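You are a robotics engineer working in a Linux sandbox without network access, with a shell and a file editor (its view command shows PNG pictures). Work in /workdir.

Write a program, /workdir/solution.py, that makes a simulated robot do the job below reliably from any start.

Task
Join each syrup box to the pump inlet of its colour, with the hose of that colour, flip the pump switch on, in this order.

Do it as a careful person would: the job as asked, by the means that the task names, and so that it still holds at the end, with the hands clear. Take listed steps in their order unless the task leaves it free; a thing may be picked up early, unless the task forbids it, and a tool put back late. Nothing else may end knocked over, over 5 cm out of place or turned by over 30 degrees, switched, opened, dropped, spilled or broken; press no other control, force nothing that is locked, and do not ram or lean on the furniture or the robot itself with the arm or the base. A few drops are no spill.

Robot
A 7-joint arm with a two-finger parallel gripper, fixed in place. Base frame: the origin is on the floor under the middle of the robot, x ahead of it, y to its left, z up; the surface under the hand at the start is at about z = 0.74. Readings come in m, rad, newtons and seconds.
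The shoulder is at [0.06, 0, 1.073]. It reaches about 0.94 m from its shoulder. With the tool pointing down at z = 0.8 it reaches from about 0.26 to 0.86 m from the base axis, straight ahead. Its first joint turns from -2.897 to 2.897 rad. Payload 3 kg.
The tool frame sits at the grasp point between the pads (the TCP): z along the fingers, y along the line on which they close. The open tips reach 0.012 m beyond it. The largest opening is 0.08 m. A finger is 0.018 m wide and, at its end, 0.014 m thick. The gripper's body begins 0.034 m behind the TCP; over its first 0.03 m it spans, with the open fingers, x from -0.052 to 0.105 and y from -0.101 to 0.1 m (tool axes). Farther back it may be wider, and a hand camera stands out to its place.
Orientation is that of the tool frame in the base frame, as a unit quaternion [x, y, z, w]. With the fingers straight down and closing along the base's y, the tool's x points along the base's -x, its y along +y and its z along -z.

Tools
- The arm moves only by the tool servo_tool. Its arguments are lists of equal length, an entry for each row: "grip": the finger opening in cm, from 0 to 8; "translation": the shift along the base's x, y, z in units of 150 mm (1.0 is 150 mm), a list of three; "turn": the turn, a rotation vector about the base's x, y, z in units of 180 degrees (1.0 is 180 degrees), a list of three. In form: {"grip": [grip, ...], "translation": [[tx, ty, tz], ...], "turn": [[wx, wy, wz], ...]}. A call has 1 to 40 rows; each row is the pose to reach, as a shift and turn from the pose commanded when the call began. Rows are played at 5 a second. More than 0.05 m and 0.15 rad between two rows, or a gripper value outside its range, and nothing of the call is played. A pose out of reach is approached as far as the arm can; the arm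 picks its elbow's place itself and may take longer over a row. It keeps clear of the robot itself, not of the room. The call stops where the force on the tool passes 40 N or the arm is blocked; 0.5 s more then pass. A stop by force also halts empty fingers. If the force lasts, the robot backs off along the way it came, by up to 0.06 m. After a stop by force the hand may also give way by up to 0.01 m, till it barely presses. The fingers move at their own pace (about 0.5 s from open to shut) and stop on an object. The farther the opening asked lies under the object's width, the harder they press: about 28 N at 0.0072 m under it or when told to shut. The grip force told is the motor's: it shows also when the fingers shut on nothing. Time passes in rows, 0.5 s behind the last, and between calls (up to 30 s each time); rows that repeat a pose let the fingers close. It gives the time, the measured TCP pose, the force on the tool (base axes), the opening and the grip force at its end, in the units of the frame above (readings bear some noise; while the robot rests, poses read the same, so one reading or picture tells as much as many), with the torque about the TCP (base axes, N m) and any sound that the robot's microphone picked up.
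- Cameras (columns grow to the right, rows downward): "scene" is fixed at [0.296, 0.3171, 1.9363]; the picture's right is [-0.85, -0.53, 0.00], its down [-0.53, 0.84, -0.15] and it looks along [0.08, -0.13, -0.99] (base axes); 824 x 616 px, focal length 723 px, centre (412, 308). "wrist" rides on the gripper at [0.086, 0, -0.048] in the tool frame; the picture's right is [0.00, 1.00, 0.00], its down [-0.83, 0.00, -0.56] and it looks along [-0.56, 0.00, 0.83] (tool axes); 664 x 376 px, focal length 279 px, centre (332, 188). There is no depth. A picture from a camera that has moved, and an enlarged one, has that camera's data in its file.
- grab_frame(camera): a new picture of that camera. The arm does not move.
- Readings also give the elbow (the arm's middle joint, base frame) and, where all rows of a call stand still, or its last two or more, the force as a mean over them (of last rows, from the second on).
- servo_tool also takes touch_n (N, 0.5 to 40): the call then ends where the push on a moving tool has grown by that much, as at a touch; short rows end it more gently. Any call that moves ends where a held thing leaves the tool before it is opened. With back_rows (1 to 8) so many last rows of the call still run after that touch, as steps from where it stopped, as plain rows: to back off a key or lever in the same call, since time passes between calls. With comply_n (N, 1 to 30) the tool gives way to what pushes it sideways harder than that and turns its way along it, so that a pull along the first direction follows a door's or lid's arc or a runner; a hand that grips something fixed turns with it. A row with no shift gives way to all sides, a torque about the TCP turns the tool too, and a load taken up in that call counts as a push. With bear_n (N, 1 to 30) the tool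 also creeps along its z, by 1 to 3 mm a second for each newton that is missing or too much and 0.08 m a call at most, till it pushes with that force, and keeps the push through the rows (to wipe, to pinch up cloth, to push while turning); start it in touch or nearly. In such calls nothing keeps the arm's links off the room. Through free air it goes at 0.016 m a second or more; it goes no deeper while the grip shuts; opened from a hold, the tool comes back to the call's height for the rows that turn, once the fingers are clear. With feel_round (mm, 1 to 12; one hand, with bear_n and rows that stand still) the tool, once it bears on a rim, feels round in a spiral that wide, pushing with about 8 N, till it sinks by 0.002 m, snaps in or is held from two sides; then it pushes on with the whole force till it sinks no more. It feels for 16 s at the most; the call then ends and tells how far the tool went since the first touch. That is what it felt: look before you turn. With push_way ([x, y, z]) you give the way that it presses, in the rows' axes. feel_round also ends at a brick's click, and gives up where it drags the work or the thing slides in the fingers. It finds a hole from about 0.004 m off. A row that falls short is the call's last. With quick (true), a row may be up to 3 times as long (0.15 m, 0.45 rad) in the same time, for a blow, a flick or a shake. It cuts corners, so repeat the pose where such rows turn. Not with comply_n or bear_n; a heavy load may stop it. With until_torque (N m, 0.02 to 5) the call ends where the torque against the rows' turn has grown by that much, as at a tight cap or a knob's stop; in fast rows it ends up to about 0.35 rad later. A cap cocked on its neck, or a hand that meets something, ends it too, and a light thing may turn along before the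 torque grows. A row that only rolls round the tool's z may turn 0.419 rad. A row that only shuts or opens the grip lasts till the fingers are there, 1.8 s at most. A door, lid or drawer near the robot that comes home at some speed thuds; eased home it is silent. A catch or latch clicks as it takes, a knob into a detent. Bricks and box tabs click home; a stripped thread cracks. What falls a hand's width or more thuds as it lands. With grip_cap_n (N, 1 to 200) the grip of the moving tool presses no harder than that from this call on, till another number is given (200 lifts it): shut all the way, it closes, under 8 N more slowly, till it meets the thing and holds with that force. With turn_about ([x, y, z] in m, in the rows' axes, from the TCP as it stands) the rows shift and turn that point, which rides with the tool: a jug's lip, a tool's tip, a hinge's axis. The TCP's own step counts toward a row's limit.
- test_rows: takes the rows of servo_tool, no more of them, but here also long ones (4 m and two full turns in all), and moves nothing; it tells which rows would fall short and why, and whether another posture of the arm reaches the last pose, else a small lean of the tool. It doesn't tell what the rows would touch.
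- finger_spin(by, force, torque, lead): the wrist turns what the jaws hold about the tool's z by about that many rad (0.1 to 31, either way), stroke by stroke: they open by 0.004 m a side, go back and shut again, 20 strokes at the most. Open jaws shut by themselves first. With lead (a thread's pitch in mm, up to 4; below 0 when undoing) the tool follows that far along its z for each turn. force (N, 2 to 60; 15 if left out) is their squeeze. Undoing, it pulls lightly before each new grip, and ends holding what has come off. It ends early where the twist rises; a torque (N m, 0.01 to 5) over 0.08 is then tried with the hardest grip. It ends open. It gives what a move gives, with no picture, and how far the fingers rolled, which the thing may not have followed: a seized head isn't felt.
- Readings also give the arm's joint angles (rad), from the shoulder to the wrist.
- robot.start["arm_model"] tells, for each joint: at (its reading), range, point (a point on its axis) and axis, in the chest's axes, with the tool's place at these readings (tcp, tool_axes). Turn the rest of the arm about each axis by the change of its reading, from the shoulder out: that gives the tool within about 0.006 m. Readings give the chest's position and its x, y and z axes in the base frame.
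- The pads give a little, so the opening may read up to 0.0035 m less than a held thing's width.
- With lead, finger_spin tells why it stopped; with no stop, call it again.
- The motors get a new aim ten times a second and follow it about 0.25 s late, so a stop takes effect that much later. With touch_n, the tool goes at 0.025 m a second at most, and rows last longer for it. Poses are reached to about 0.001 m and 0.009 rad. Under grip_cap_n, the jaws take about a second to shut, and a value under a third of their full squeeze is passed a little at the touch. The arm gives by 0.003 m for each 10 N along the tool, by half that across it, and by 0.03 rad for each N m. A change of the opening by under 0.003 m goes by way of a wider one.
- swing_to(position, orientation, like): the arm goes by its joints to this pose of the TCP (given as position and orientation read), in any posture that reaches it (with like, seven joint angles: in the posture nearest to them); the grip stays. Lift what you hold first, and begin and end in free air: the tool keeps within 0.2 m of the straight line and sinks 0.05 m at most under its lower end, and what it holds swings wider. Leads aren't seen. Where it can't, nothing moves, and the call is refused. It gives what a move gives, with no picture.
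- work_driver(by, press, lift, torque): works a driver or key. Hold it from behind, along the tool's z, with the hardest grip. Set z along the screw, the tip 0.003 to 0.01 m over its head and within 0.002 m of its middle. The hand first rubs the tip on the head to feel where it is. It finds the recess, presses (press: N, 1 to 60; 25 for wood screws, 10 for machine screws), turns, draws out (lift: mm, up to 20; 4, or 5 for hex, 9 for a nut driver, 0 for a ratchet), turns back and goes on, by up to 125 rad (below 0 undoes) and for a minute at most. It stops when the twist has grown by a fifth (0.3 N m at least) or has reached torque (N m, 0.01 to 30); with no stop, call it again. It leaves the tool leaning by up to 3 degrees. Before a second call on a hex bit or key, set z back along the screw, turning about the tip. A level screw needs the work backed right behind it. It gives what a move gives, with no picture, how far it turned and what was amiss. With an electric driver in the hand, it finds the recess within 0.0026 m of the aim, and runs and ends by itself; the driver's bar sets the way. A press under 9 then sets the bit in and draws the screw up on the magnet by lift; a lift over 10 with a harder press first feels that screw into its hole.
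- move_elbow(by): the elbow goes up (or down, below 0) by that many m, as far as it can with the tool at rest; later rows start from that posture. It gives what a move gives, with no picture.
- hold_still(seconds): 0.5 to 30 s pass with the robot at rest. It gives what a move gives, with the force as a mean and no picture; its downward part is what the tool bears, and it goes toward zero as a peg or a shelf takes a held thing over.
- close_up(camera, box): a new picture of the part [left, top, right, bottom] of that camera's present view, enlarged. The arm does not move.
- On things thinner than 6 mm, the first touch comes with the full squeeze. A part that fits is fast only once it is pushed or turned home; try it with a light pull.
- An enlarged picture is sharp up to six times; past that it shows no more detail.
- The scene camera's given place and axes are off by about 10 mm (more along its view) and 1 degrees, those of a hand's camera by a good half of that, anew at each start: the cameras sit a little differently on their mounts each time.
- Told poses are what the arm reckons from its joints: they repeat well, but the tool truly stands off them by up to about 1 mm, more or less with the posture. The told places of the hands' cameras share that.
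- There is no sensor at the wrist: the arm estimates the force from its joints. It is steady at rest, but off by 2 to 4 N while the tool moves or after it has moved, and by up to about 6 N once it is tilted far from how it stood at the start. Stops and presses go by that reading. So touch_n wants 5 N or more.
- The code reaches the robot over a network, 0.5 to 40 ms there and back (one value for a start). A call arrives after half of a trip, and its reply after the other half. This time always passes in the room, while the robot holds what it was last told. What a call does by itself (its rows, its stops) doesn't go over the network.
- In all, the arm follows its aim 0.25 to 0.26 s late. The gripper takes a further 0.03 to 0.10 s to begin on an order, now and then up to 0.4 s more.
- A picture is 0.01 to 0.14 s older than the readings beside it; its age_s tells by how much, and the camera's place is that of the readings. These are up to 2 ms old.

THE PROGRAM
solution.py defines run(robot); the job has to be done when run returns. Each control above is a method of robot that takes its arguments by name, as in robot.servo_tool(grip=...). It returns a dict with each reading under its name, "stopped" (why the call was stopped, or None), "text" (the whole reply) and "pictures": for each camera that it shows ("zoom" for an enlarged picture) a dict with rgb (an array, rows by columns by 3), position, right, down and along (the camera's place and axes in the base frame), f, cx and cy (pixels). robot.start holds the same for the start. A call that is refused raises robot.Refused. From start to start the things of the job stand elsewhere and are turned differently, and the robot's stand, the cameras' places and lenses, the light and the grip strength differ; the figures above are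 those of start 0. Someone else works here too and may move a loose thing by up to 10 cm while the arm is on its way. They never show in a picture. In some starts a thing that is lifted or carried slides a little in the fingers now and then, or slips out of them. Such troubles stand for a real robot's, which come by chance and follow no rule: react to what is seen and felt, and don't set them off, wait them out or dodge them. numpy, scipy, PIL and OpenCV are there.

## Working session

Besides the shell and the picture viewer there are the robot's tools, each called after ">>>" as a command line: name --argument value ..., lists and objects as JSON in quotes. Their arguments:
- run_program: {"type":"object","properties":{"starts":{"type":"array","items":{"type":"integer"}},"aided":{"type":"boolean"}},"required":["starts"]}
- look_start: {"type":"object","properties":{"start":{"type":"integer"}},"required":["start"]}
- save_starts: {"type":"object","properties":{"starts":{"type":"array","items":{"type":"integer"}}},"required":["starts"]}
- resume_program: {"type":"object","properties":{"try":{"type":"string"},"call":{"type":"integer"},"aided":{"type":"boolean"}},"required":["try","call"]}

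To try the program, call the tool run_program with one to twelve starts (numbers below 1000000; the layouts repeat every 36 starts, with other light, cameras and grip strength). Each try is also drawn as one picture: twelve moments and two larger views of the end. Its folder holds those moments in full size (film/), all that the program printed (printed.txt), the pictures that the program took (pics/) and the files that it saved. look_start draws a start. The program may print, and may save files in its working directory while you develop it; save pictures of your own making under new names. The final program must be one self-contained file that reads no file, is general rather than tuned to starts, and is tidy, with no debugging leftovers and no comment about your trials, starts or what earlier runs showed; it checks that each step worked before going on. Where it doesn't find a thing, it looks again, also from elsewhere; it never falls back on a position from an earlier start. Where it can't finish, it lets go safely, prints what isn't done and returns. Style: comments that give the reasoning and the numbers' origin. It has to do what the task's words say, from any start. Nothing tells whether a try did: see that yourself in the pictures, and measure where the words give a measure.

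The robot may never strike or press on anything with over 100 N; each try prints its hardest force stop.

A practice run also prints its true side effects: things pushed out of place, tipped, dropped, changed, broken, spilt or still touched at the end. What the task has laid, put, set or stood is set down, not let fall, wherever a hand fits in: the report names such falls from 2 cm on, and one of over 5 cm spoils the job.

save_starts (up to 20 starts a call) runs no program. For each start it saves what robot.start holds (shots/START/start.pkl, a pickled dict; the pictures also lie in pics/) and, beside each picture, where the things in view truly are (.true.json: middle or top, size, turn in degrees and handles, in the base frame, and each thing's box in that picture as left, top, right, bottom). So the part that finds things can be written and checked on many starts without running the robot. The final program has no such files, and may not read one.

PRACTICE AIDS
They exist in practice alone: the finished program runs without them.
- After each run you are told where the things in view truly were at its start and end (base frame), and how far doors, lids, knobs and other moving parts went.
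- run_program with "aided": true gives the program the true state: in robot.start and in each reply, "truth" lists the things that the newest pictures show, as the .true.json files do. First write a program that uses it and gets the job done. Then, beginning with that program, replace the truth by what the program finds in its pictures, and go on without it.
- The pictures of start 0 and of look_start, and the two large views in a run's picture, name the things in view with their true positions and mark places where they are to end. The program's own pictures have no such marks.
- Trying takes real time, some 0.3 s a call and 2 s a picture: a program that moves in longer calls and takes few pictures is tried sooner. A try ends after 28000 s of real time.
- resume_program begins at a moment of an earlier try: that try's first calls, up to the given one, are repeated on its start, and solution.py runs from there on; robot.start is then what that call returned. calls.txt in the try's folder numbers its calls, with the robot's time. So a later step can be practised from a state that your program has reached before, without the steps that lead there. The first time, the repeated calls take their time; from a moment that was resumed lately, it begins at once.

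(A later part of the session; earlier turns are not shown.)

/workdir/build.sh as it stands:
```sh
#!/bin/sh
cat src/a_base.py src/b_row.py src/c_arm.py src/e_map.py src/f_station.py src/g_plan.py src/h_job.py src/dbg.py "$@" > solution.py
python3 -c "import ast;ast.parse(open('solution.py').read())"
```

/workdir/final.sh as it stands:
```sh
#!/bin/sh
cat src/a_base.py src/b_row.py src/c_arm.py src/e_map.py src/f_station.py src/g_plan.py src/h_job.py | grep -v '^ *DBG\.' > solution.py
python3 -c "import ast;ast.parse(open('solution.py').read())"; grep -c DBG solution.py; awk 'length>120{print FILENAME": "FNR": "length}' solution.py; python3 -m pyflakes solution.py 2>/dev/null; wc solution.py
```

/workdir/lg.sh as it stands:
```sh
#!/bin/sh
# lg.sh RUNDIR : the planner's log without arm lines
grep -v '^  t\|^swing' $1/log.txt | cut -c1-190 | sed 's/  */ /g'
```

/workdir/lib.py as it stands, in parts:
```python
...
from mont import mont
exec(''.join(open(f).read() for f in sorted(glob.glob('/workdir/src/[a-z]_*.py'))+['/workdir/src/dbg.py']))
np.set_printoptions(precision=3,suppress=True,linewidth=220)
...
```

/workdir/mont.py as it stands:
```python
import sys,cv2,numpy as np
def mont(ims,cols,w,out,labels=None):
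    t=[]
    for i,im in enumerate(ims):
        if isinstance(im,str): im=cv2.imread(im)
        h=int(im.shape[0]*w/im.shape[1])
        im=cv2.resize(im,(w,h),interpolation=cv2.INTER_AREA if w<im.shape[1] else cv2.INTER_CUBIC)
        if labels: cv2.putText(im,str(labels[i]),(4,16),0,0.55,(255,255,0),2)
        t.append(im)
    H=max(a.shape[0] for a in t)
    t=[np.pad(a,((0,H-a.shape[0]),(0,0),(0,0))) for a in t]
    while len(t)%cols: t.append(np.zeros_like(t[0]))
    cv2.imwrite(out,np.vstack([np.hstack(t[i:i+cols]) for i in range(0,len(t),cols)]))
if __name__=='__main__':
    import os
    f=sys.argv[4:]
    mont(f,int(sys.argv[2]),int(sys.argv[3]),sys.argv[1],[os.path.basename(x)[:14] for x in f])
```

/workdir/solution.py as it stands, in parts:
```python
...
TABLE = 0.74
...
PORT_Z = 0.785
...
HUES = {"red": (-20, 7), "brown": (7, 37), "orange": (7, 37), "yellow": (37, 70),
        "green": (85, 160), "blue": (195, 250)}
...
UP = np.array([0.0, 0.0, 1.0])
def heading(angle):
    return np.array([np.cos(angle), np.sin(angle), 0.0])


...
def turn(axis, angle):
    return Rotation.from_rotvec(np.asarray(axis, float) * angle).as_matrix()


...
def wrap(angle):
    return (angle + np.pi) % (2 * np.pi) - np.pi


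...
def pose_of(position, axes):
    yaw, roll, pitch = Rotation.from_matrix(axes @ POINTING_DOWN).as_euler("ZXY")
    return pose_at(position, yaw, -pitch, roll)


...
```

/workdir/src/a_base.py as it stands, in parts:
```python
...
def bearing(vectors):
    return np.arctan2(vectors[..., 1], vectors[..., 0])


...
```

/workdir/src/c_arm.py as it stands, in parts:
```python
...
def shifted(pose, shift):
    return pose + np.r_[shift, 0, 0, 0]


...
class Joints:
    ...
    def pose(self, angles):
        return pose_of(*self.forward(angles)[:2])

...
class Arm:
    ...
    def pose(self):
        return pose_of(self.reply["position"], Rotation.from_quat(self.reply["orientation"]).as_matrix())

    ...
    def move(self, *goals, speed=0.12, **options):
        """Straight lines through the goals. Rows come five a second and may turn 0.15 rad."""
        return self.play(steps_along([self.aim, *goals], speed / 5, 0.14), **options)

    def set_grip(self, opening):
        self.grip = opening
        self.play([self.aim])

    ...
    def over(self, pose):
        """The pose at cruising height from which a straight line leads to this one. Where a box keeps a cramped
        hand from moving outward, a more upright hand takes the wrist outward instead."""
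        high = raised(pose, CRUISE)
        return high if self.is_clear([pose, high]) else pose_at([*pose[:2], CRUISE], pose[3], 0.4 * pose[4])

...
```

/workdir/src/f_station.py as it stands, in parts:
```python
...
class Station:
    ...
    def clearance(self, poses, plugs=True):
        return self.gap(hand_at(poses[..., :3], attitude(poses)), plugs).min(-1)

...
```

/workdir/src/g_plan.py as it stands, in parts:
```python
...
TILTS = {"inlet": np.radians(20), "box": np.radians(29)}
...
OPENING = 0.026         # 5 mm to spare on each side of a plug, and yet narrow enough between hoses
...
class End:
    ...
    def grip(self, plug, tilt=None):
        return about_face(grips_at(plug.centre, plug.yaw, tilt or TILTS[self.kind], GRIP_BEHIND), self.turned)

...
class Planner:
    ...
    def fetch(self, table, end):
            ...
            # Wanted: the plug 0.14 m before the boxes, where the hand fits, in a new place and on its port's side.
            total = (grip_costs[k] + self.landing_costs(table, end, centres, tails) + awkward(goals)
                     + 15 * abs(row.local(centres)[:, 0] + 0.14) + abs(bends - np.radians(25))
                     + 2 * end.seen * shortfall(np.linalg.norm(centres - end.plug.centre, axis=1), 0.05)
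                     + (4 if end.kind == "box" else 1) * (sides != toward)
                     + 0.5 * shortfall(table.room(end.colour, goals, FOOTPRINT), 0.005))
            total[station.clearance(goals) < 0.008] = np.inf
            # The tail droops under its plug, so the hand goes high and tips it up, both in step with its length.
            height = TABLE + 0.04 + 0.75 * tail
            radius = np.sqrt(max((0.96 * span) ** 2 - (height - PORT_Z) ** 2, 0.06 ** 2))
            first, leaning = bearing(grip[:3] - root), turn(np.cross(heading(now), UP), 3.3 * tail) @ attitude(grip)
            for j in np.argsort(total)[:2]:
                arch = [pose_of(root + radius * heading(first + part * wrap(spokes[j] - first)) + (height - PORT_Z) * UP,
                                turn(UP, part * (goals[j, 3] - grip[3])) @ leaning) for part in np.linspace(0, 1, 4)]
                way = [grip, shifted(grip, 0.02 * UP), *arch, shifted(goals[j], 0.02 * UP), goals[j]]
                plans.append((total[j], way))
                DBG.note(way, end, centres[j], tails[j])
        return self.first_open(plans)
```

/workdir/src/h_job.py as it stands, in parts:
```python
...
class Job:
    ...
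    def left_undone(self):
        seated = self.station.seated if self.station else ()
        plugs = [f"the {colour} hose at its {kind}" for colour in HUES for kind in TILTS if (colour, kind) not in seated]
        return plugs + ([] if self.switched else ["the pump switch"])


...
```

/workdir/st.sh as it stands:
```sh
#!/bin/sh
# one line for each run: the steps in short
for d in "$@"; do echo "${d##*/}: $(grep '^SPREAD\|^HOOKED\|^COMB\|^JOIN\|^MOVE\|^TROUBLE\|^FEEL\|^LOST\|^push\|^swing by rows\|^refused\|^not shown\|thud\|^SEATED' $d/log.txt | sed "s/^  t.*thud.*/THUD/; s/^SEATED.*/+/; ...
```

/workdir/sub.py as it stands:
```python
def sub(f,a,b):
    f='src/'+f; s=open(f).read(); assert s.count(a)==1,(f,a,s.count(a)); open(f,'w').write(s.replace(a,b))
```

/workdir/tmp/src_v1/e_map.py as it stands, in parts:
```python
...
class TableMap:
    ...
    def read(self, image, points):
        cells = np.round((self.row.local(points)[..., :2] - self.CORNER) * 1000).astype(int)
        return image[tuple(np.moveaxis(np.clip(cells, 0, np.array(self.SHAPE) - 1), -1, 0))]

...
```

```bash
cd /workdir; python3 - <<'E'
from sub import sub
sub('g_plan.py','''                arch = [pose_of(root + radius * heading(first + part * wrap(spokes[j] - first)) + (height - PORT_Z) * UP,
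                                turn(UP, part * (goals[j, 3] - grip[3])) @ leaning) for part in np.linspace(0, 1, 4)]''','''                arch = [pose_of(hub + radius * heading(first + share * wrap(spokes[j] - first)),
                                turn(UP, share * (goals[j, 3] - grip[3])) @ leaning) for share in np.linspace(0, 1, 4)]''')
sub('g_plan.py','''            height = TABLE + 0.04 + 0.75 * tail
            radius = np.sqrt(max((0.96 * span) ** 2 - (height - PORT_Z) ** 2, 0.06 ** 2))''','''            hub = np.r_[root[:2], TABLE + 0.04 + 0.75 * tail]
            radius = np.sqrt(max((0.96 * span) ** 2 - (hub[2] - PORT_Z) ** 2, 0.06 ** 2))''')
sub('h_job.py','''        plugs = [f"the {colour} hose at its {kind}" for colour in HUES for kind in TILTS if (colour, kind) not in seated]
''','''        plugs = [f"the {colour} hose at its {kind}" for colour in HUES for kind in TILTS
                 if (colour, kind) not in seated]
''')
E
./final.sh; python3 - <<'E'
# undefined or unused global names in the final file
import ast,builtins,symtable
src=open('/workdir/solution.py').read(); top=symtable.symtable(src,'s','exec')
defined={s.get_name() for s in top.get_symbols() if s.is_assigned() or s.is_imported() or s.is_namespace()}
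used=set()
def walk(t):
    for s in t.get_symbols():
        if s.is_referenced() and (s.is_global() or t is top): used.add(s.get_name())
    for c in t.get_children(): walk(c)
walk(top)
print('undefined',used-defined-set(dir(builtins))); print('unused',defined-used)
tree=ast.parse(src); attrs={n.attr for n in ast.walk(tree) if isinstance(n,ast.Attribute) and isinstance(n.ctx,ast.Load)}
print('unused methods',[f.name for c in tree.body if isinstance(c,ast.ClassDef) for f in c.body if isinstance(f,ast.FunctionDef) and f.name not in attrs and f.name!='__init__'])
E
./build.sh; M="runs/026_start141/d040_map.pkl runs/026_start141/d095_map.pkl $(ls runs/026_start51/d*_map.pkl | sed -n '5p;8p')"; python3 t_plan.py $M | grep -v 'pick?' | cut -c1-170 > tmp/new.txt; sed 's#/workdir/src/#/workdir/tmp/src_v6/#g' lib.py > tmp/lib.py; cp t_plan.py mont.py tmp/; (python3 tmp/t_plan.py $M | grep -v 'pick?' | cut -c1-170 > tmp/old.txt); diff tmp/old.txt tmp/new.txt; wc -l tmp/new.txt; timeout 300 python3 t_roam.py
```

```text
0
 1646 11233 90759 solution.py
undefined set()
unused {'run'}
unused methods []
5c5
<   -> ('yellow', 'box') True 1.6s
---
>   -> ('yellow', 'box') True 1.7s
13 tmp/new.txt
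runs/021_start46 bad 0 swings 1.3 3 rises 2 0.1s
runs/020_start59 bad 0 swings 1.4 3 rises 3 0.1s
runs/020_start66 bad 0 swings 1.5 4 rises 2 0.0s
runs/020_start105 bad 0 swings 2.2 7 rises 18 0.2s
runs/020_start80 bad 0 swings 1.2 2 rises 0 0.0s
```

>>> run_program --starts '[111,65,72,45,50,56,58,43]'

```text
start 111: the program ran to its end; ended at 76 s after 57 calls; force stops 0; side effects: none; picture: runs/031_start111/film.png
truly, at the start (base frame, m): brown hose middle [0.335, 0.542, 0.744]; brown hose plug middle [0.339, 0.722, 0.748], turned -1.0 degrees; brown hose plug middle [0.329, 0.364, 0.748], turned 175.0 degrees; orange hose middle [0.441, 0.097, 0.746]; orange hose plug middle [0.457, 0.274, 0.748], turned -6.0 degrees; orange hose plug middle [0.442, -0.08, 0.748], turned 180.0 degrees; red hose middle [0.423, 0.51, 0.744]; red hose plug middle [0.416, 0.689, 0.748], turned 9.0 degrees; red hose plug middle [0.406, 0.331, 0.748], turned 169.0 degrees; green hose middle [0.344, 0.054, 0.744]; green hose plug middle [0.354, 0.232, 0.748], turned -2.0 degrees; green hose plug middle [0.341, -0.124, 0.748], turned 178.0 degrees; blue hose middle [0.481, 0.512, 0.744]; blue hose plug middle [0.474, 0.69, 0.748], turned 3.0 degrees; blue hose plug middle [0.495, 0.335, 0.748], turned -177.0 degrees; yellow hose middle [0.411, 0.055, 0.746]
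truly, at the end (base frame, m): brown hose middle [0.335, 0.542, 0.744]; brown hose plug middle [0.339, 0.722, 0.748], turned -1.0 degrees; brown hose plug middle [0.329, 0.364, 0.748], turned 175.0 degrees; orange hose middle [0.441, 0.097, 0.746]; orange hose plug middle [0.457, 0.274, 0.748], turned -6.0 degrees; orange hose plug middle [0.442, -0.08, 0.748], turned 180.0 degrees; red hose middle [0.423, 0.51, 0.744]; red hose plug middle [0.416, 0.689, 0.748], turned 9.0 degrees; red hose plug middle [0.406, 0.331, 0.748], turned 169.0 degrees; green hose middle [0.344, 0.054, 0.744]; green hose plug middle [0.354, 0.232, 0.748], turned -2.0 degrees; blue hose middle [0.481, 0.512, 0.744]; blue hose plug middle [0.474, 0.69, 0.748], turned 3.0 degrees; blue hose plug middle [0.495, 0.335, 0.748], turned -177.0 degrees; yellow hose middle [0.411, 0.055, 0.746]; yellow hose plug middle [0.422, 0.232, 0.748], turned 0.0 degrees
Stopped: a pose is out of reach
Not done: the red hose at its inlet, the red hose at its box, the brown hose at its inlet, the brown hose at its box, the orange hose at its inlet, the orange hose at its box, the yellow hose at its inlet, the yellow hose at its box, the green hose at its inlet, the green hose at its box, the blue hose at its inlet, the blue hose at its box, the pump switch
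{}

start 65: the program ran to its end; ended at 1019 s after 671 calls; force stops 0; side effects: none; picture: runs/031_start65/film.png
truly, at the start (base frame, m): brown hose middle [0.351, 0.44, 0.746]; brown hose plug middle [0.348, 0.618, 0.748], turned 2.0 degrees; brown hose plug middle [0.368, 0.264, 0.749], turned -174.0 degrees; orange hose middle [0.5, -0.134, 0.744]; orange hose plug middle [0.488, 0.05, 0.748], turned 13.0 degrees; red hose middle [0.405, 0.375, 0.747]; red hose plug middle [0.41, 0.552, 0.749], turned -4.0 degrees; red hose plug middle [0.421, 0.199, 0.748], turned -175.0 degrees; green hose middle [0.346, -0.102, 0.745]; green hose plug middle [0.346, 0.076, 0.752], turned 1.0 degrees; green hose plug middle [0.358, -0.28, 0.748], turned -176.0 degrees; blue hose middle [0.463, 0.416, 0.744]; blue hose plug middle [0.449, 0.594, 0.748], turned 5.0 degrees; blue hose plug middle [0.483, 0.239, 0.748], turned -175.0 degrees; yellow hose middle [0.365, -0.013, 0.746]; yellow hose plug middle [0.324, 0.161, 0.748], turned 15.0 degrees
truly, at the end (base frame, m): brown hose middle [0.432, 0.291, 0.771]; brown hose plug middle [0.512, 0.412, 0.785], turned -89.0 degrees; brown hose plug middle [0.512, 0.171, 0.785], turned -92.0 degrees; orange hose middle [0.429, -0.005, 0.781]; orange hose plug middle [0.512, 0.129, 0.785], turned -87.0 degrees; orange hose plug middle [0.512, -0.111, 0.785], turned -92.0 degrees; red hose middle [0.435, 0.376, 0.777]; red hose plug middle [0.513, 0.502, 0.785], turned -90.0 degrees; red hose plug middle [0.512, 0.251, 0.785], turned -92.0 degrees; green hose middle [0.436, -0.073, 0.775]; green hose plug middle [0.513, 0.049, 0.785], turned -88.0 degrees; green hose plug middle [0.512,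 -0.201, 0.785], turned -92.0 degrees; blue hose middle [0.408, 0.266, 0.77]; blue hose plug middle [0.512, 0.322, 0.785], turned -90.0 degrees; blue hose plug middle [0.511, 0.21, 0.785], turned -91.0 degrees; yellow hose middle [0.411, 0.033, 0.771]
All six hoses are joined and the pump is on.
{'snap': 12, 'click': 1}

start 72: the program ran to its end; ended at 1219 s after 832 calls; force stops 0; side effects: none; picture: runs/031_start72/film.png
truly, at the start (base frame, m): brown hose middle [0.321, 0.387, 0.744]; brown hose plug middle [0.315, 0.565, 0.748], turned 3.0 degrees; brown hose plug middle [0.335, 0.21, 0.748], turned -177.0 degrees; orange hose middle [0.447, -0.117, 0.744]; orange hose plug middle [0.45, 0.062, 0.748], turned 0.0 degrees; orange hose plug middle [0.452, -0.294, 0.748], turned -180.0 degrees; red hose middle [0.448, 0.296, 0.751]; red hose plug middle [0.413, 0.471, 0.749], turned 15.0 degrees; red hose plug middle [0.49, 0.123, 0.748], turned -170.0 degrees; green hose middle [0.331, -0.053, 0.744]; green hose plug middle [0.342, 0.125, 0.748], turned -2.0 degrees; green hose plug middle [0.328, -0.231, 0.748], turned 178.0 degrees; blue hose middle [0.444, 0.422, 0.744]; blue hose plug middle [0.436, 0.6, 0.748], turned 4.0 degrees; blue hose plug middle [0.459, 0.245, 0.748], turned -176.0 degrees; yellow hose middle [0.41, -0.13, 0.744]
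truly, at the end (base frame, m): brown hose middle [0.43, 0.292, 0.781]; brown hose plug middle [0.513, 0.411, 0.784], turned -89.0 degrees; brown hose plug middle [0.512, 0.171, 0.785], turned -92.0 degrees; orange hose middle [0.438, 0.004, 0.775]; orange hose plug middle [0.513, 0.129, 0.785], turned -87.0 degrees; orange hose plug middle [0.513, -0.112, 0.785], turned -89.0 degrees; red hose middle [0.421, 0.37, 0.775]; red hose plug middle [0.494, 0.503, 0.785], turned -80.0 degrees; red hose plug middle [0.513, 0.251, 0.785], turned -92.0 degrees; green hose middle [0.434, -0.06, 0.778]; green hose plug middle [0.513, 0.05, 0.784], turned -91.0 degrees; green hose plug middle [0.513, -0.201, 0.785], turned -93.0 degrees; blue hose middle [0.409, 0.273, 0.78]; blue hose plug middle [0.513, 0.322, 0.785], turned -90.0 degrees; blue hose plug middle [0.513, 0.21, 0.785], turned -91.0 degrees; yellow hose middle [0.417, 0.025, 0.772]
All six hoses are joined and the pump is on.
{'snap': 12, 'click': 1}

start 45: the program ran to its end; ended at 1085 s after 741 calls; force stops 0; side effects: sy green hose a on the floor; sy green hose b on the floor; picture: runs/031_start45/film.png
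truly, at the start (base frame, m): brown hose middle [0.041, 0.55, 0.744]; brown hose plug middle [-0.088, 0.673, 0.748], turned 48.0 degrees; brown hose plug middle [0.175, 0.433, 0.748], turned -132.0 degrees; orange hose middle [0.452, 0.339, 0.744]; orange hose plug middle [0.318, 0.457, 0.748], turned 49.0 degrees; orange hose plug middle [0.589, 0.226, 0.748], turned -131.0 degrees; red hose middle [0.082, 0.596, 0.744]; red hose plug middle [-0.047, 0.718, 0.748], turned 48.0 degrees; red hose plug middle [0.216, 0.479, 0.748], turned -132.0 degrees; green hose middle [0.364, 0.242, 0.744]; green hose plug middle [0.248, 0.377, 0.748], turned 42.0 degrees; green hose plug middle [0.485, 0.112, 0.748], turned -138.0 degrees; blue hose middle [0.154, 0.658, 0.744]; blue hose plug middle [0.03, 0.787, 0.748], turned 45.0 degrees; blue hose plug middle [0.281, 0.535, 0.748], turned -135.0 degrees; yellow hose middle [0.417, 0.264, 0.744]
truly, at the end (base frame, m): brown hose middle [0.172, 0.583, 0.774]; brown hose plug middle [0.142, 0.723, 0.785], turned -43.0 degrees; brown hose plug middle [0.313, 0.554, 0.785], turned -47.0 degrees; orange hose middle [0.369, 0.382, 0.777]; orange hose plug middle [0.342, 0.525, 0.785], turned -43.0 degrees; orange hose plug middle [0.512, 0.354, 0.785], turned -47.0 degrees; red hose middle [0.122, 0.645, 0.765]; red hose plug middle [0.059, 0.78, 0.785], turned -40.0 degrees; red hose plug middle [0.257, 0.61, 0.785], turned -45.0 degrees; blue hose middle [0.158, 0.587, 0.769]; blue hose plug middle [0.205, 0.662, 0.785], turned -49.0 degrees; blue hose plug middle [0.284, 0.582, 0.785], turned -46.0 degrees; yellow hose middle [0.338, 0.381, 0.772]; yellow hose plug middle [0.369, 0.496, 0.785], turned -45.0 degrees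; yellow hose plug middle [0.448, 0.417, 0.785], turned -44.0 degrees; pump switch middle [0.342, 0.577, 0.849], slid to -0.0 (shut 0.0, open 0.032)
truly, parts that move: pump switch slides from 0 (shut) to 32 (open) mm: -0 at the start, -0 to -0 on the way, -0 at the end
Stopped: not all plugs could be joined
Not done: the green hose at its inlet, the green hose at its box, the pump switch
{'snap': 11, 'pop, thud, thud': 1}

start 50: the program ran to its end; ended at 1131 s after 729 calls; force stops 0; side effects: none; picture: runs/031_start50/film.png
truly, at the start (base frame, m): brown hose middle [0.002, 0.581, 0.744]; brown hose plug middle [-0.121, 0.71, 0.748], turned 45.0 degrees; brown hose plug middle [0.13, 0.458, 0.748], turned -135.0 degrees; orange hose middle [0.399, 0.402, 0.745]; orange hose plug middle [0.273, 0.527, 0.748], turned 47.0 degrees; orange hose plug middle [0.534, 0.286, 0.748], turned -130.0 degrees; red hose middle [0.002, 0.673, 0.744]; red hose plug middle [-0.136, 0.785, 0.748], turned 52.0 degrees; red hose plug middle [0.145, 0.567, 0.748], turned -128.0 degrees; green hose middle [0.38, 0.253, 0.744]; green hose plug middle [0.249, 0.374, 0.748], turned 48.0 degrees; green hose plug middle [0.515, 0.137, 0.748], turned -132.0 degrees; blue hose middle [0.09, 0.692, 0.744]; blue hose plug middle [-0.032, 0.822, 0.748], turned 44.0 degrees; blue hose plug middle [0.216, 0.567, 0.748], turned -136.0 degrees; yellow hose middle [0.462, 0.332, 0.746]
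truly, at the end (base frame, m): brown hose middle [0.137, 0.622, 0.778]; brown hose plug middle [0.106, 0.759, 0.785], turned -45.0 degrees; brown hose plug middle [0.277, 0.589, 0.785], turned -47.0 degrees; orange hose middle [0.333, 0.416, 0.776]; orange hose plug middle [0.307, 0.56, 0.785], turned -43.0 degrees; orange hose plug middle [0.476, 0.389, 0.785], turned -47.0 degrees; red hose middle [0.074, 0.676, 0.774]; red hose plug middle [0.042, 0.823, 0.785], turned -44.0 degrees; red hose plug middle [0.221, 0.646, 0.785], turned -46.0 degrees; green hose middle [0.393, 0.384, 0.771]; green hose plug middle [0.363, 0.504, 0.784], turned -44.0 degrees; green hose plug middle [0.525, 0.312, 0.785], turned -54.0 degrees; blue hose middle [0.125, 0.598, 0.779]; blue hose plug middle [0.17, 0.697, 0.785], turned -46.0 degrees; blue hose plug middle [0.247, 0.615, 0.785], turned -46.0 degrees; yellow hose middle [0.307, 0.419, 0.764]
All six hoses are joined and the pump is on.
{'snap': 12, 'thud': 2, 'click': 1}

start 56: the program ran to its end; ended at 1069 s after 745 calls; force stops 0; side effects: none; picture: runs/031_start56/film.png
truly, at the start (base frame, m): brown hose middle [0.006, 0.542, 0.744]; brown hose plug middle [-0.128, 0.659, 0.748], turned 50.0 degrees; brown hose plug middle [0.144, 0.43, 0.748], turned -130.0 degrees; orange hose middle [0.459, 0.29, 0.744]; orange hose plug middle [0.33, 0.412, 0.748], turned 48.0 degrees; orange hose plug middle [0.593, 0.172, 0.748], turned -133.0 degrees; red hose middle [0.067, 0.587, 0.744]; red hose plug middle [-0.057, 0.716, 0.748], turned 45.0 degrees; red hose plug middle [0.197, 0.463, 0.748], turned -133.0 degrees; green hose middle [0.303, 0.221, 0.744]; green hose plug middle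 [0.176, 0.346, 0.748], turned 47.0 degrees; green hose plug middle [0.435, 0.101, 0.748], turned -133.0 degrees; blue hose middle [0.121, 0.601, 0.744]; blue hose plug middle [-0.011, 0.721, 0.748], turned 50.0 degrees; blue hose plug middle [0.254, 0.483, 0.748], turned -132.0 degrees; yellow hose middle [0.393, 0.249, 0.744]
truly, at the end (base frame, m): brown hose middle [0.137, 0.548, 0.777]; brown hose plug middle [0.107, 0.688, 0.785], turned -43.0 degrees; brown hose plug middle [0.277, 0.518, 0.785], turned -47.0 degrees; orange hose middle [0.333, 0.342, 0.788]; orange hose plug middle [0.306, 0.488, 0.785], turned -43.0 degrees; orange hose plug middle [0.477, 0.318, 0.785], turned -46.0 degrees; red hose middle [0.091, 0.613, 0.767]; red hose plug middle [0.027, 0.751, 0.785], turned -37.0 degrees; red hose plug middle [0.221, 0.574, 0.785], turned -45.0 degrees; green hose middle [0.41, 0.306, 0.782]; green hose plug middle [0.362, 0.433, 0.785], turned -46.0 degrees; green hose plug middle [0.541, 0.255, 0.785], turned -47.0 degrees; blue hose middle [0.122, 0.548, 0.776]; blue hose plug middle [0.169, 0.626, 0.785], turned -49.0 degrees; blue hose plug middle [0.247, 0.545, 0.785], turned -46.0 degrees; yellow hose middle [0.302, 0.351, 0.764]
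All six hoses are joined and the pump is on.
{'snap': 12, 'click': 1}

start 58: the program ran to its end; ended at 895 s after 610 calls; force stops 0; side effects: none; picture: runs/031_start58/film.png
truly, at the start (base frame, m): brown hose middle [0.069, 0.541, 0.744]; brown hose plug middle [-0.045, 0.679, 0.748], turned 41.0 degrees; brown hose plug middle [0.185, 0.403, 0.748], turned -142.0 degrees; orange hose middle [0.509, 0.32, 0.744]; orange hose plug middle [0.389, 0.452, 0.748], turned 43.0 degrees; orange hose plug middle [0.633, 0.193, 0.748], turned -137.0 degrees; red hose middle [0.146, 0.57, 0.744]; red hose plug middle [0.007, 0.684, 0.748], turned 56.0 degrees; red hose plug middle [0.272, 0.44, 0.748], turned -141.0 degrees; green hose middle [0.513, 0.21, 0.745]; green hose plug middle [0.376, 0.322, 0.753], turned 49.0 degrees; green hose plug middle [0.661, 0.112, 0.748], turned -124.0 degrees; blue hose middle [0.168, 0.637, 0.744]; blue hose plug middle [0.038, 0.76, 0.748], turned 48.0 degrees; blue hose plug middle [0.302, 0.52, 0.748], turned -132.0 degrees; yellow hose middle [0.434, 0.258, 0.746]
truly, at the end (base frame, m): brown hose middle [0.204, 0.546, 0.776]; brown hose plug middle [0.177, 0.689, 0.785], turned -44.0 degrees; brown hose plug middle [0.348, 0.518, 0.785], turned -46.0 degrees; orange hose middle [0.403, 0.344, 0.779]; orange hose plug middle [0.377, 0.489, 0.785], turned -43.0 degrees; orange hose plug middle [0.547, 0.318, 0.785], turned -46.0 degrees; red hose middle [0.146, 0.607, 0.772]; red hose plug middle [0.114, 0.752, 0.785], turned -44.0 degrees; red hose plug middle [0.291, 0.574, 0.785], turned -47.0 degrees; green hose middle [0.466, 0.29, 0.773]; green hose plug middle [0.433, 0.432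, 0.785], turned -43.0 degrees; green hose plug middle [0.611, 0.254, 0.785], turned -46.0 degrees; blue hose middle [0.209, 0.513, 0.767]; blue hose plug middle [0.241, 0.625, 0.785], turned -44.0 degrees; blue hose plug middle [0.32, 0.547, 0.785], turned -46.0 degrees; yellow hose middle [0.376, 0.346, 0.769]
All six hoses are joined and the pump is on.
{'snap': 12, 'click': 1}

start 43: the program ran to its end; ended at 1132 s after 786 calls; force stops 1, the hardest at 40 N; side effects: none; picture: runs/031_start43/film.png
truly, at the start (base frame, m): brown hose middle [0.44, 0.522, 0.744]; brown hose plug middle [0.421, 0.699, 0.748], turned 7.0 degrees; brown hose plug middle [0.467, 0.346, 0.748], turned -173.0 degrees; orange hose middle [0.569, -0.03, 0.744]; orange hose plug middle [0.551, 0.147, 0.748], turned 7.0 degrees; orange hose plug middle [0.593, -0.206, 0.748], turned -173.0 degrees; red hose middle [0.513, 0.455, 0.744]; red hose plug middle [0.517, 0.633, 0.748], turned 0.0 degrees; red hose plug middle [0.516, 0.277, 0.748], turned 180.0 degrees; green hose middle [0.44, 0.05, 0.744]; green hose plug middle [0.468, 0.226, 0.748], turned -8.0 degrees; green hose plug middle [0.418, -0.126, 0.748], turned 172.0 degrees; blue hose middle [0.582, 0.459, 0.744]; blue hose plug middle [0.579, 0.637, 0.748], turned 2.0 degrees; blue hose plug middle [0.592, 0.281, 0.748], turned -178.0 degrees; yellow hose middle [0.496, -0.011, 0.744]
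truly, at the end (base frame, m): brown hose middle [0.531, 0.391, 0.779]; brown hose plug middle [0.613, 0.512, 0.785], turned -90.0 degrees; brown hose plug middle [0.612, 0.27, 0.785], turned -91.0 degrees; orange hose middle [0.529, 0.109, 0.777]; orange hose plug middle [0.612, 0.23, 0.785], turned -89.0 degrees; orange hose plug middle [0.612, -0.012, 0.785], turned -91.0 degrees; red hose middle [0.521, 0.471, 0.773]; red hose plug middle [0.594, 0.603, 0.785], turned -86.0 degrees; red hose plug middle [0.612, 0.351, 0.785], turned -92.0 degrees; green hose middle [0.533, 0.024, 0.772]; green hose plug middle [0.612, 0.149, 0.785], turned -88.0 degrees; green hose plug middle [0.612, -0.102, 0.784], turned -91.0 degrees; blue hose middle [0.519, 0.392, 0.77]; blue hose plug middle [0.612, 0.422, 0.784], turned -90.0 degrees; blue hose plug middle [0.611, 0.311, 0.785], turned -93.0 degrees; yellow hose middle [0.511, 0.133, 0.767]
All six hoses are joined and the pump is on.
{'snap': 12, 'click': 1}
```

```bash
cd /workdir; ./st.sh runs/031_*
```

```text
031_start111: push [a pose is out of reach] push [a pose is out of reach] push [a pose is out of reach] 
031_start43: Jgre.i+ Jbro.i+ mred.i Jred.i+ mblu.i Jblu.i+ myel.i Jyel.i+ mora.i Jora.i+ mgre.b spread spread spread [down on sth] mgre.b spread spread spread [down on sth] mgre.b Jgre.b+ myel.b [the fingers did not close on the hose alone] myel.b spread spread spread [down on sth] myel.b myel.b Jyel.b+ mora.b mred.b spread spread spread [down on sth] mblu.b Jblu.b+ mred.b Jred.b+ mbro.b Jbro.b+ Jora.b+ 
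031_start45: Jgre.i+ Jbro.i+ mred.i Jred.i+ mblu.i Jblu.i+ myel.i Jyel.i+ mora.i Jora.i+ mgre.b spread spread spread [down on sth] mora.b Jora.b+ mgre.b [the hose was held back] myel.b mgre.b mgre.b Jyel.b+ mgre.b HOOKED HOOKED HOOKED HOOKED [the hand is caught in a hose] THUD not shown ('green', 'inlet') LOST ('green', 'inlet') mbro.b Jbro.b+ mred.b mred.b Jred.b+ Jblu.b+ 
031_start50: Jgre.i+ Jbro.i+ Jred.i+ mblu.i Jblu.i+ myel.i Jyel.i+ mora.i mora.i Jora.i+ mgre.b spread spread Jgre.b+ Jyel.b+ mora.b Jora.b+ mbro.b Jbro.b+ mred.b [the hose was held back] mred.b [the hose was held back] mblu.b THUD mblu.b THUD mred.b spread spread spread [down on sth] mblu.b Jblu.b+ mred.b Jred.b+ 
031_start56: push Jgre.i+ Jyel.i spread spread spread [down on sth] Jyel.i spread spread spread [down on sth] Jbro.i+ mred.i Jred.i+ mblu.i Jblu.i+ myel.i Jyel.i+ mora.i mora.i Jora.i+ Jyel.b+ mgre.b [the hose was held back] mgre.b Jgre.b+ Jora.b rows+ mbro.b Jbro.b+ mred.b [the hose was held back] mred.b [the hose was held back] mred.b mred.b Jred.b+ Jblu.b+ 
031_start58: Jyel.i+ Jgre.i+ Jbro.i+ mred.i Jred.i+ mblu.i Jblu.i+ mora.i mora.i Jora.i+ mgre.b spread [the fingers did not close on the hose alone] mgre.b Jgre.b+ myel.b Jyel.b+ mora.b Jora.b+ mred.b Jblu.b+ Jred.b+ mbro.b Jbro.b+ 
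031_start65: Jyel.i+ Jgre.i rows+ Jbro.i FEEL+ mred.i mred.i Jred.i+ mblu.i mblu.i Jblu.i+ mora.i mora.i Jora.i+ mgre.b Jgre.b rows+ myel.b Jyel.b+ mora.b Jora.b+ mbro.b Jbro.b+ mred.b Jblu.b+ refused mred.b Jred.b+ 
031_start72: Jgre.i+ Jbro.i+ mblu.i mred.i Jred.i+ Jblu.i+ myel.i Jyel.i+ mora.i Jora.i+ mgre.b spread spread spread [down on sth] mora.b Jora.b+ mgre.b spread spread spread [down on sth] myel.b [a pose is out of reach] myel.b mgre.b spread spread Jgre.b+ myel.b Jyel.b+ mred.b spread spread spread [down on sth] mbro.b Jbro.b+ mred.b spread spread spread [down on sth] mblu.b Jblu.b+ mred.b mred.b mred.b Jred.b+ 
```

```bash
cd /workdir; awk '/^MOVE \(.green/{n++} n==5' runs/031_start45/log.txt | head -42 | sed 's/ q \[[^]]*\]//' | cut -c1-150; ./lg.sh runs/031_start45 | grep '^MAP\|^JOIN\|^MOVE\|^TROUBLE' | tr '\n' ' ' | sed "s/[(',)]//g; s/MAP /\n/g" | sed -n '14,26p' | tr '\n' '|'; grep -B4 -A3 'limit at 40' runs/031_start43/log.txt | cut -c1-190; ls runs/031_start45/*hooked*
```

```text
MOVE ('green', 'box')
swing [ 0.8 -0.1  0.   2.6  0.   0.7 -3.1] margin 0.42
  t712.4 [0.3559, 0.3316, 0.9395] [-131.7, -0.0, 0.0] F [-0.7, -0.1, -0.1] w 0.0229   
  t713.7 [0.3558, 0.3316, 0.8356] [-131.7, 0.1, -0.0] F [0.8, 0.0, -0.5] w 0.0259   
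  t714.6 [0.3556, 0.331, 0.7953] [-131.7, -0.0, 0.0] F [0.3, -0.9, -1.3] w 0.0259   
  t716.6 [0.3559, 0.3315, 0.7757] [-131.7, -0.0, 0.0] F [1.2, -0.2, -0.7] w 0.0259   
  t717.5 [0.3558, 0.3314, 0.7758] [-131.7, -0.0, 0.0] F [1.0, -0.4, -0.8] w 0.0052   
  t723.4 [0.3585, 0.3347, 0.8798] [-172.1, -11.2, 22.5] F [-0.6, -0.2, -1.7] w 0.0052   
  t728.4 [0.3531, 0.2979, 0.7732] [-170.2, -0.2, 0.1] F [0.1, -0.2, 0.2] w 0.0052   
  t729.2 [0.3531, 0.2979, 0.7734] [-170.2, -0.2, 0.1] F [-0.1, -0.5, -0.1] w 0.0052   
  t731.1 [0.3525, 0.2989, 0.7542] [-170.2, -0.2, 0.1] F [0.4, 0.1, 1.2] w 0.0052   
  t732.2 [0.3527, 0.2978, 0.7543] [-170.2, -0.2, 0.1] F [-0.3, -2.3, -0.7] w 0.0263   
  t733.1 [0.3526, 0.2976, 0.7695] [-170.2, -0.2, 0.1] F [0.2, -0.7, -2.0] w 0.0263   
  t734.0 [0.3523, 0.2974, 0.7704] [-170.2, -0.2, 0.1] F [-0.6, -0.8, -2.2] w 0.0599   
  t741.0 [0.3534, 0.2987, 0.9184] [-170.4, -0.3, 0.3] F [-1.1, 2.3, -5.3] w 0.0607 stopped in row 8: the force on the tool changed by as much as was a
HOOKED
  t742.6 [0.3525, 0.2994, 0.928] [-170.7, -0.3, 0.6] F [-0.9, 3.3, -6.2] w 0.0607 stopped in row 1: the force on the tool changed by as much as was as
HOOKED
  t743.8 [0.3531, 0.2998, 0.9309] [-170.2, -0.3, 0.6] F [1.0, 3.1, -8.9] w 0.0611 stopped in row 1: the force on the tool changed by as much as was as
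HOOKED
  t745.1 [0.3532, 0.2997, 0.9335] [-170.2, -0.4, 0.8] F [1.6, 5.6, -9.1] w 0.0611 stopped in row 1: the force on the tool changed by as much as was as
HOOKED
TROUBLE the hand is caught in a hose
  t746.2 [0.3536, 0.3009, 0.9312] [-170.4, -0.1, 0.6] F [4.6, 13.5, -15.6] w 0.0281   
swing [ 0.9 -0.2 -0.   2.4  0.   1.2  0.1] margin 0.65
  t750.5 [0.3158, 0.3294, 1.0295] [45.1, -13.1, 0.1] F [0.0, -2.2, -0.9] w 0.0263  pop, thud, thud 
swing [ 0.6  0.2 -0.   1.9 -0.1  1.5 -0.1] margin 1.16
  t752.1 [0.4789, 0.2946, 1.0298] [45.1, -25.1, -0.1] F [-0.3, -2.1, -2.2] w 0.0263   
MAP m070
not shown ('green', 'inlet')
swing [0.9 0.4 0.  1.8 0.  1.2 0.1] margin 1.25
  t753.8 [0.407, 0.4786, 0.9599] [45.0, -15.4, -0.2] F [2.1, -0.4, -1.8] w 0.0263   
LOST ('green', 'inlet')
swing [1.4 0.1 0.  2.  0.1 1.2 0.6] margin 1.00
  t756.0 [0.1165, 0.5274, 1.0298] [45.3, -13.2, -0.2] F [-0.1, 1.0, -2.5] w 0.0263   
swing [1.4 0.8 0.  1.  0.2 1.7 0.7] margin 0.59
  t758.5 [0.0815, 0.6893, 1.0302] [45.2, -25.0, -0.2] F [0.8, -0.3, -1.3] w 0.0263   
MAP m071
fetch? ('red', 'box') GUESS cost 5.3 plug [-344.  137.] 173 to [-157.  352.] 90 grip [-212.   89.] 140 0 z13 to [-157.  217.] 42
fetch? ('blue', 'box') GUESS cost 4.5 plug [-328.  165.] 160 to [-154.  327.] 95 grip [-225.   99.] 114 0 z13 to [-144.  209.] 34
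fetch? ('brown', 'box') GUESS cost 1.5 plug [-344.   53.] 174 to [-154.  287.] 95 grip [-228.   25.] 136 0 z13 to [-144.  168.] 43
MOVE ('brown', 'box')
m041 MOVE orange box |m044 JOIN orange box |m048 MOVE green box TROUBLE the hose was held back |m051 MOVE yellow box |m054 MOVE green box |m057 MOVE green box |m060 JOIN yellow box |m064 MOVE green box TROUBLE the hand is caught in a hose |m070 |m071 MOVE brown box |m074 JOIN brown box |m078 MOVE red box |m081 MOVE red box |  t797.7 [0.3964, 0.5087, 0.7726] [131.2, -0.0, 0.1] F [1.5, 0.5, 1.7] w 0.026 q [1.0, 0.7, 0.0, 2.0, -0.0, 0.5, -1.3]   
  t799.5 [0.3973, 0.5089, 0.7635] [131.2, -0.1, -0.0] F [0.1, -0.4, 3.6] w 0.026 q [0.9, 0.7, 0.0, 2.0, -0.0, 0.5, -1.3] stopped in row 6: the force on the tool changed by as much as was ask
SPREAD 0.0105
  t800.2 [0.3964, 0.5084, 0.7629] [131.2, 0.0, -0.1] F [0.5, -0.9, 4.4] w 0.0256 q [0.9, 0.7, 0.0, 2.0, -0.0, 0.5, -1.3]   
  t801.3 [0.3962, 0.5082, 0.7639] [131.0, -0.3, -0.5] F [1.2, -0.1, 5.6] w 0.0304 q [1.0, 0.7, 0.0, 2.0, -0.1, 0.5, -1.3] stopped in row 1: the force on the tool passed its limit at 40 N (th
  t802.6 [0.3971, 0.5084, 0.7782] [131.5, 0.2, 0.2] F [0.3, 0.1, 0.6] w 0.0596 q [0.9, 0.7, 0.0, 2.0, -0.0, 0.5, -1.3]   
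  t803.5 [0.397, 0.5084, 0.7781] [131.5, 0.2, 0.2] F [0.3, 0.2, 0.6] w 0.0256 q [0.9, 0.7, 0.0, 2.0, -0.0, 0.5, -1.3]   
TROUBLE the fingers came down on something
runs/031_start45/b066_hooked.jpg
runs/031_start45/b067_hooked.jpg
runs/031_start45/b068_hooked.jpg
runs/031_start45/b069_hooked.jpg
```

```bash
cd /workdir; python3 - <<'E'
import cv2,glob
from mont import mont
d='runs/031_start45/'
ims=[cv2.imread(d+'m%03d.png'%k)[:,:780] for k in (39,41,48,51,54,57,60,64) if glob.glob(d+'m%03d.png'%k)]
print(sorted(glob.glob(d+'[mb]0[36][0-9]*')))
ims=[cv2.resize(i,(780,330)) for i in ims+[cv2.imread(d+'b065_down.jpg'),cv2.imread(d+'b066_hooked.jpg')]]
mont(ims,3,520,'tmp/m.png',[str(i) for i in range(len(ims))])
E
```

```text
['runs/031_start45/b031_down.jpg', 'runs/031_start45/b032_released.jpg', 'runs/031_start45/b038_spread.jpg', 'runs/031_start45/b039_spread.jpg', 'runs/031_start45/b065_down.jpg', 'runs/031_start45/b066_hooked.jpg', 'runs/031_start45/b067_hooked.jpg', 'runs/031_start45/b068_hooked.jpg', 'runs/031_start45/b069_hooked.jpg', 'runs/031_start45/m030.png', 'runs/031_start45/m033.png', 'runs/031_start45/m037.png', 'runs/031_start45/m060.png', 'runs/031_start45/m064.png']
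```

View /workdir/tmp/m.png

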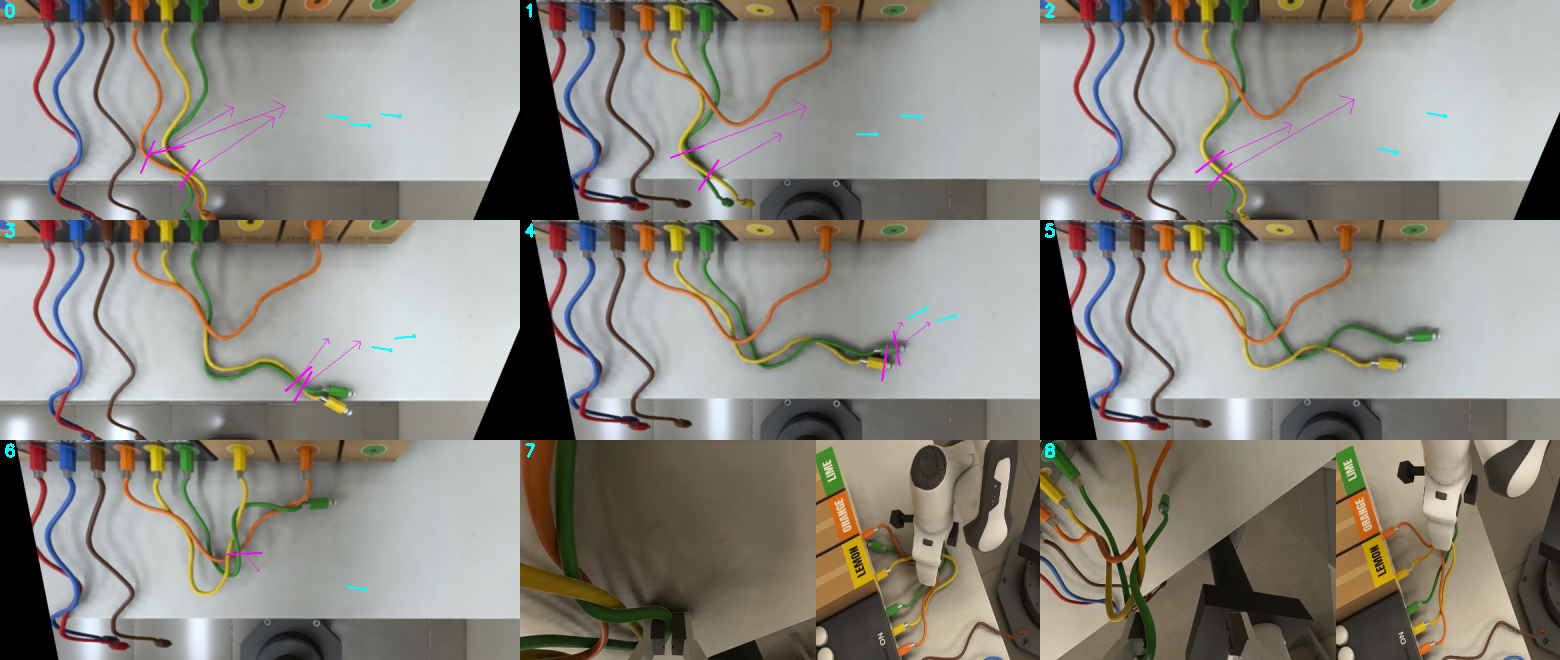

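```bash
cd /workdir; awk '$2>730.5 && $2<735' runs/031_start45/calls.txt; python3 mkres.py runs/031_start45 64 'pass' >/dev/null; cat > tmp/exp_tail.py <<'E'
    arm=job.arm; arm.grip=0
    def shot(n):
        P=robot.grab_frame(camera='wrist')['pictures']['wrist']['rgb']
        cv2.imwrite('s%d.jpg'%n,P[...,::-1])
        print(n,np.round(arm.pose[:3],3),np.round(np.degrees(arm.pose[3:])),arm.force,arm.reply['ft_torque'],(arm.reply['stopped'] or '')[:40],arm.sounds)
    arm.set_grip(OPENING); shot(0)
    arm.move(shifted(arm.aim, 0.016 * UP), speed=0.08); arm.set_grip(0.06); shot(1)
    p0=arm.aim; low=shifted(p0,0.03*UP); rest=arm.force
    arm.move(low,arm.over(low),touch_n=6); shot(2)
    pull=heading(bearing(arm.force-rest)); print(pull)
    arm.move(low,speed=0.06); shot(3)
    q=shifted(low,0.04*pull); print(st.clearance(q))
    arm.move(q,speed=0.05,touch_n=10); shot(4)
    arm.move(arm.over(arm.aim),touch_n=6); shot(5)
E
head -n -2 tmp/res.py > tmp/res_head.py; cat tmp/res_head.py tmp/exp_tail.py > tmp/res2.py; ./build.sh tmp/res2.py
```

```text
485 731.1 s servo_tool
486 731.1 s grab_frame
487 731.2 s close_up
488 732.2 s servo_tool
489 733.1 s servo_tool
490 734.0 s servo_tool
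```

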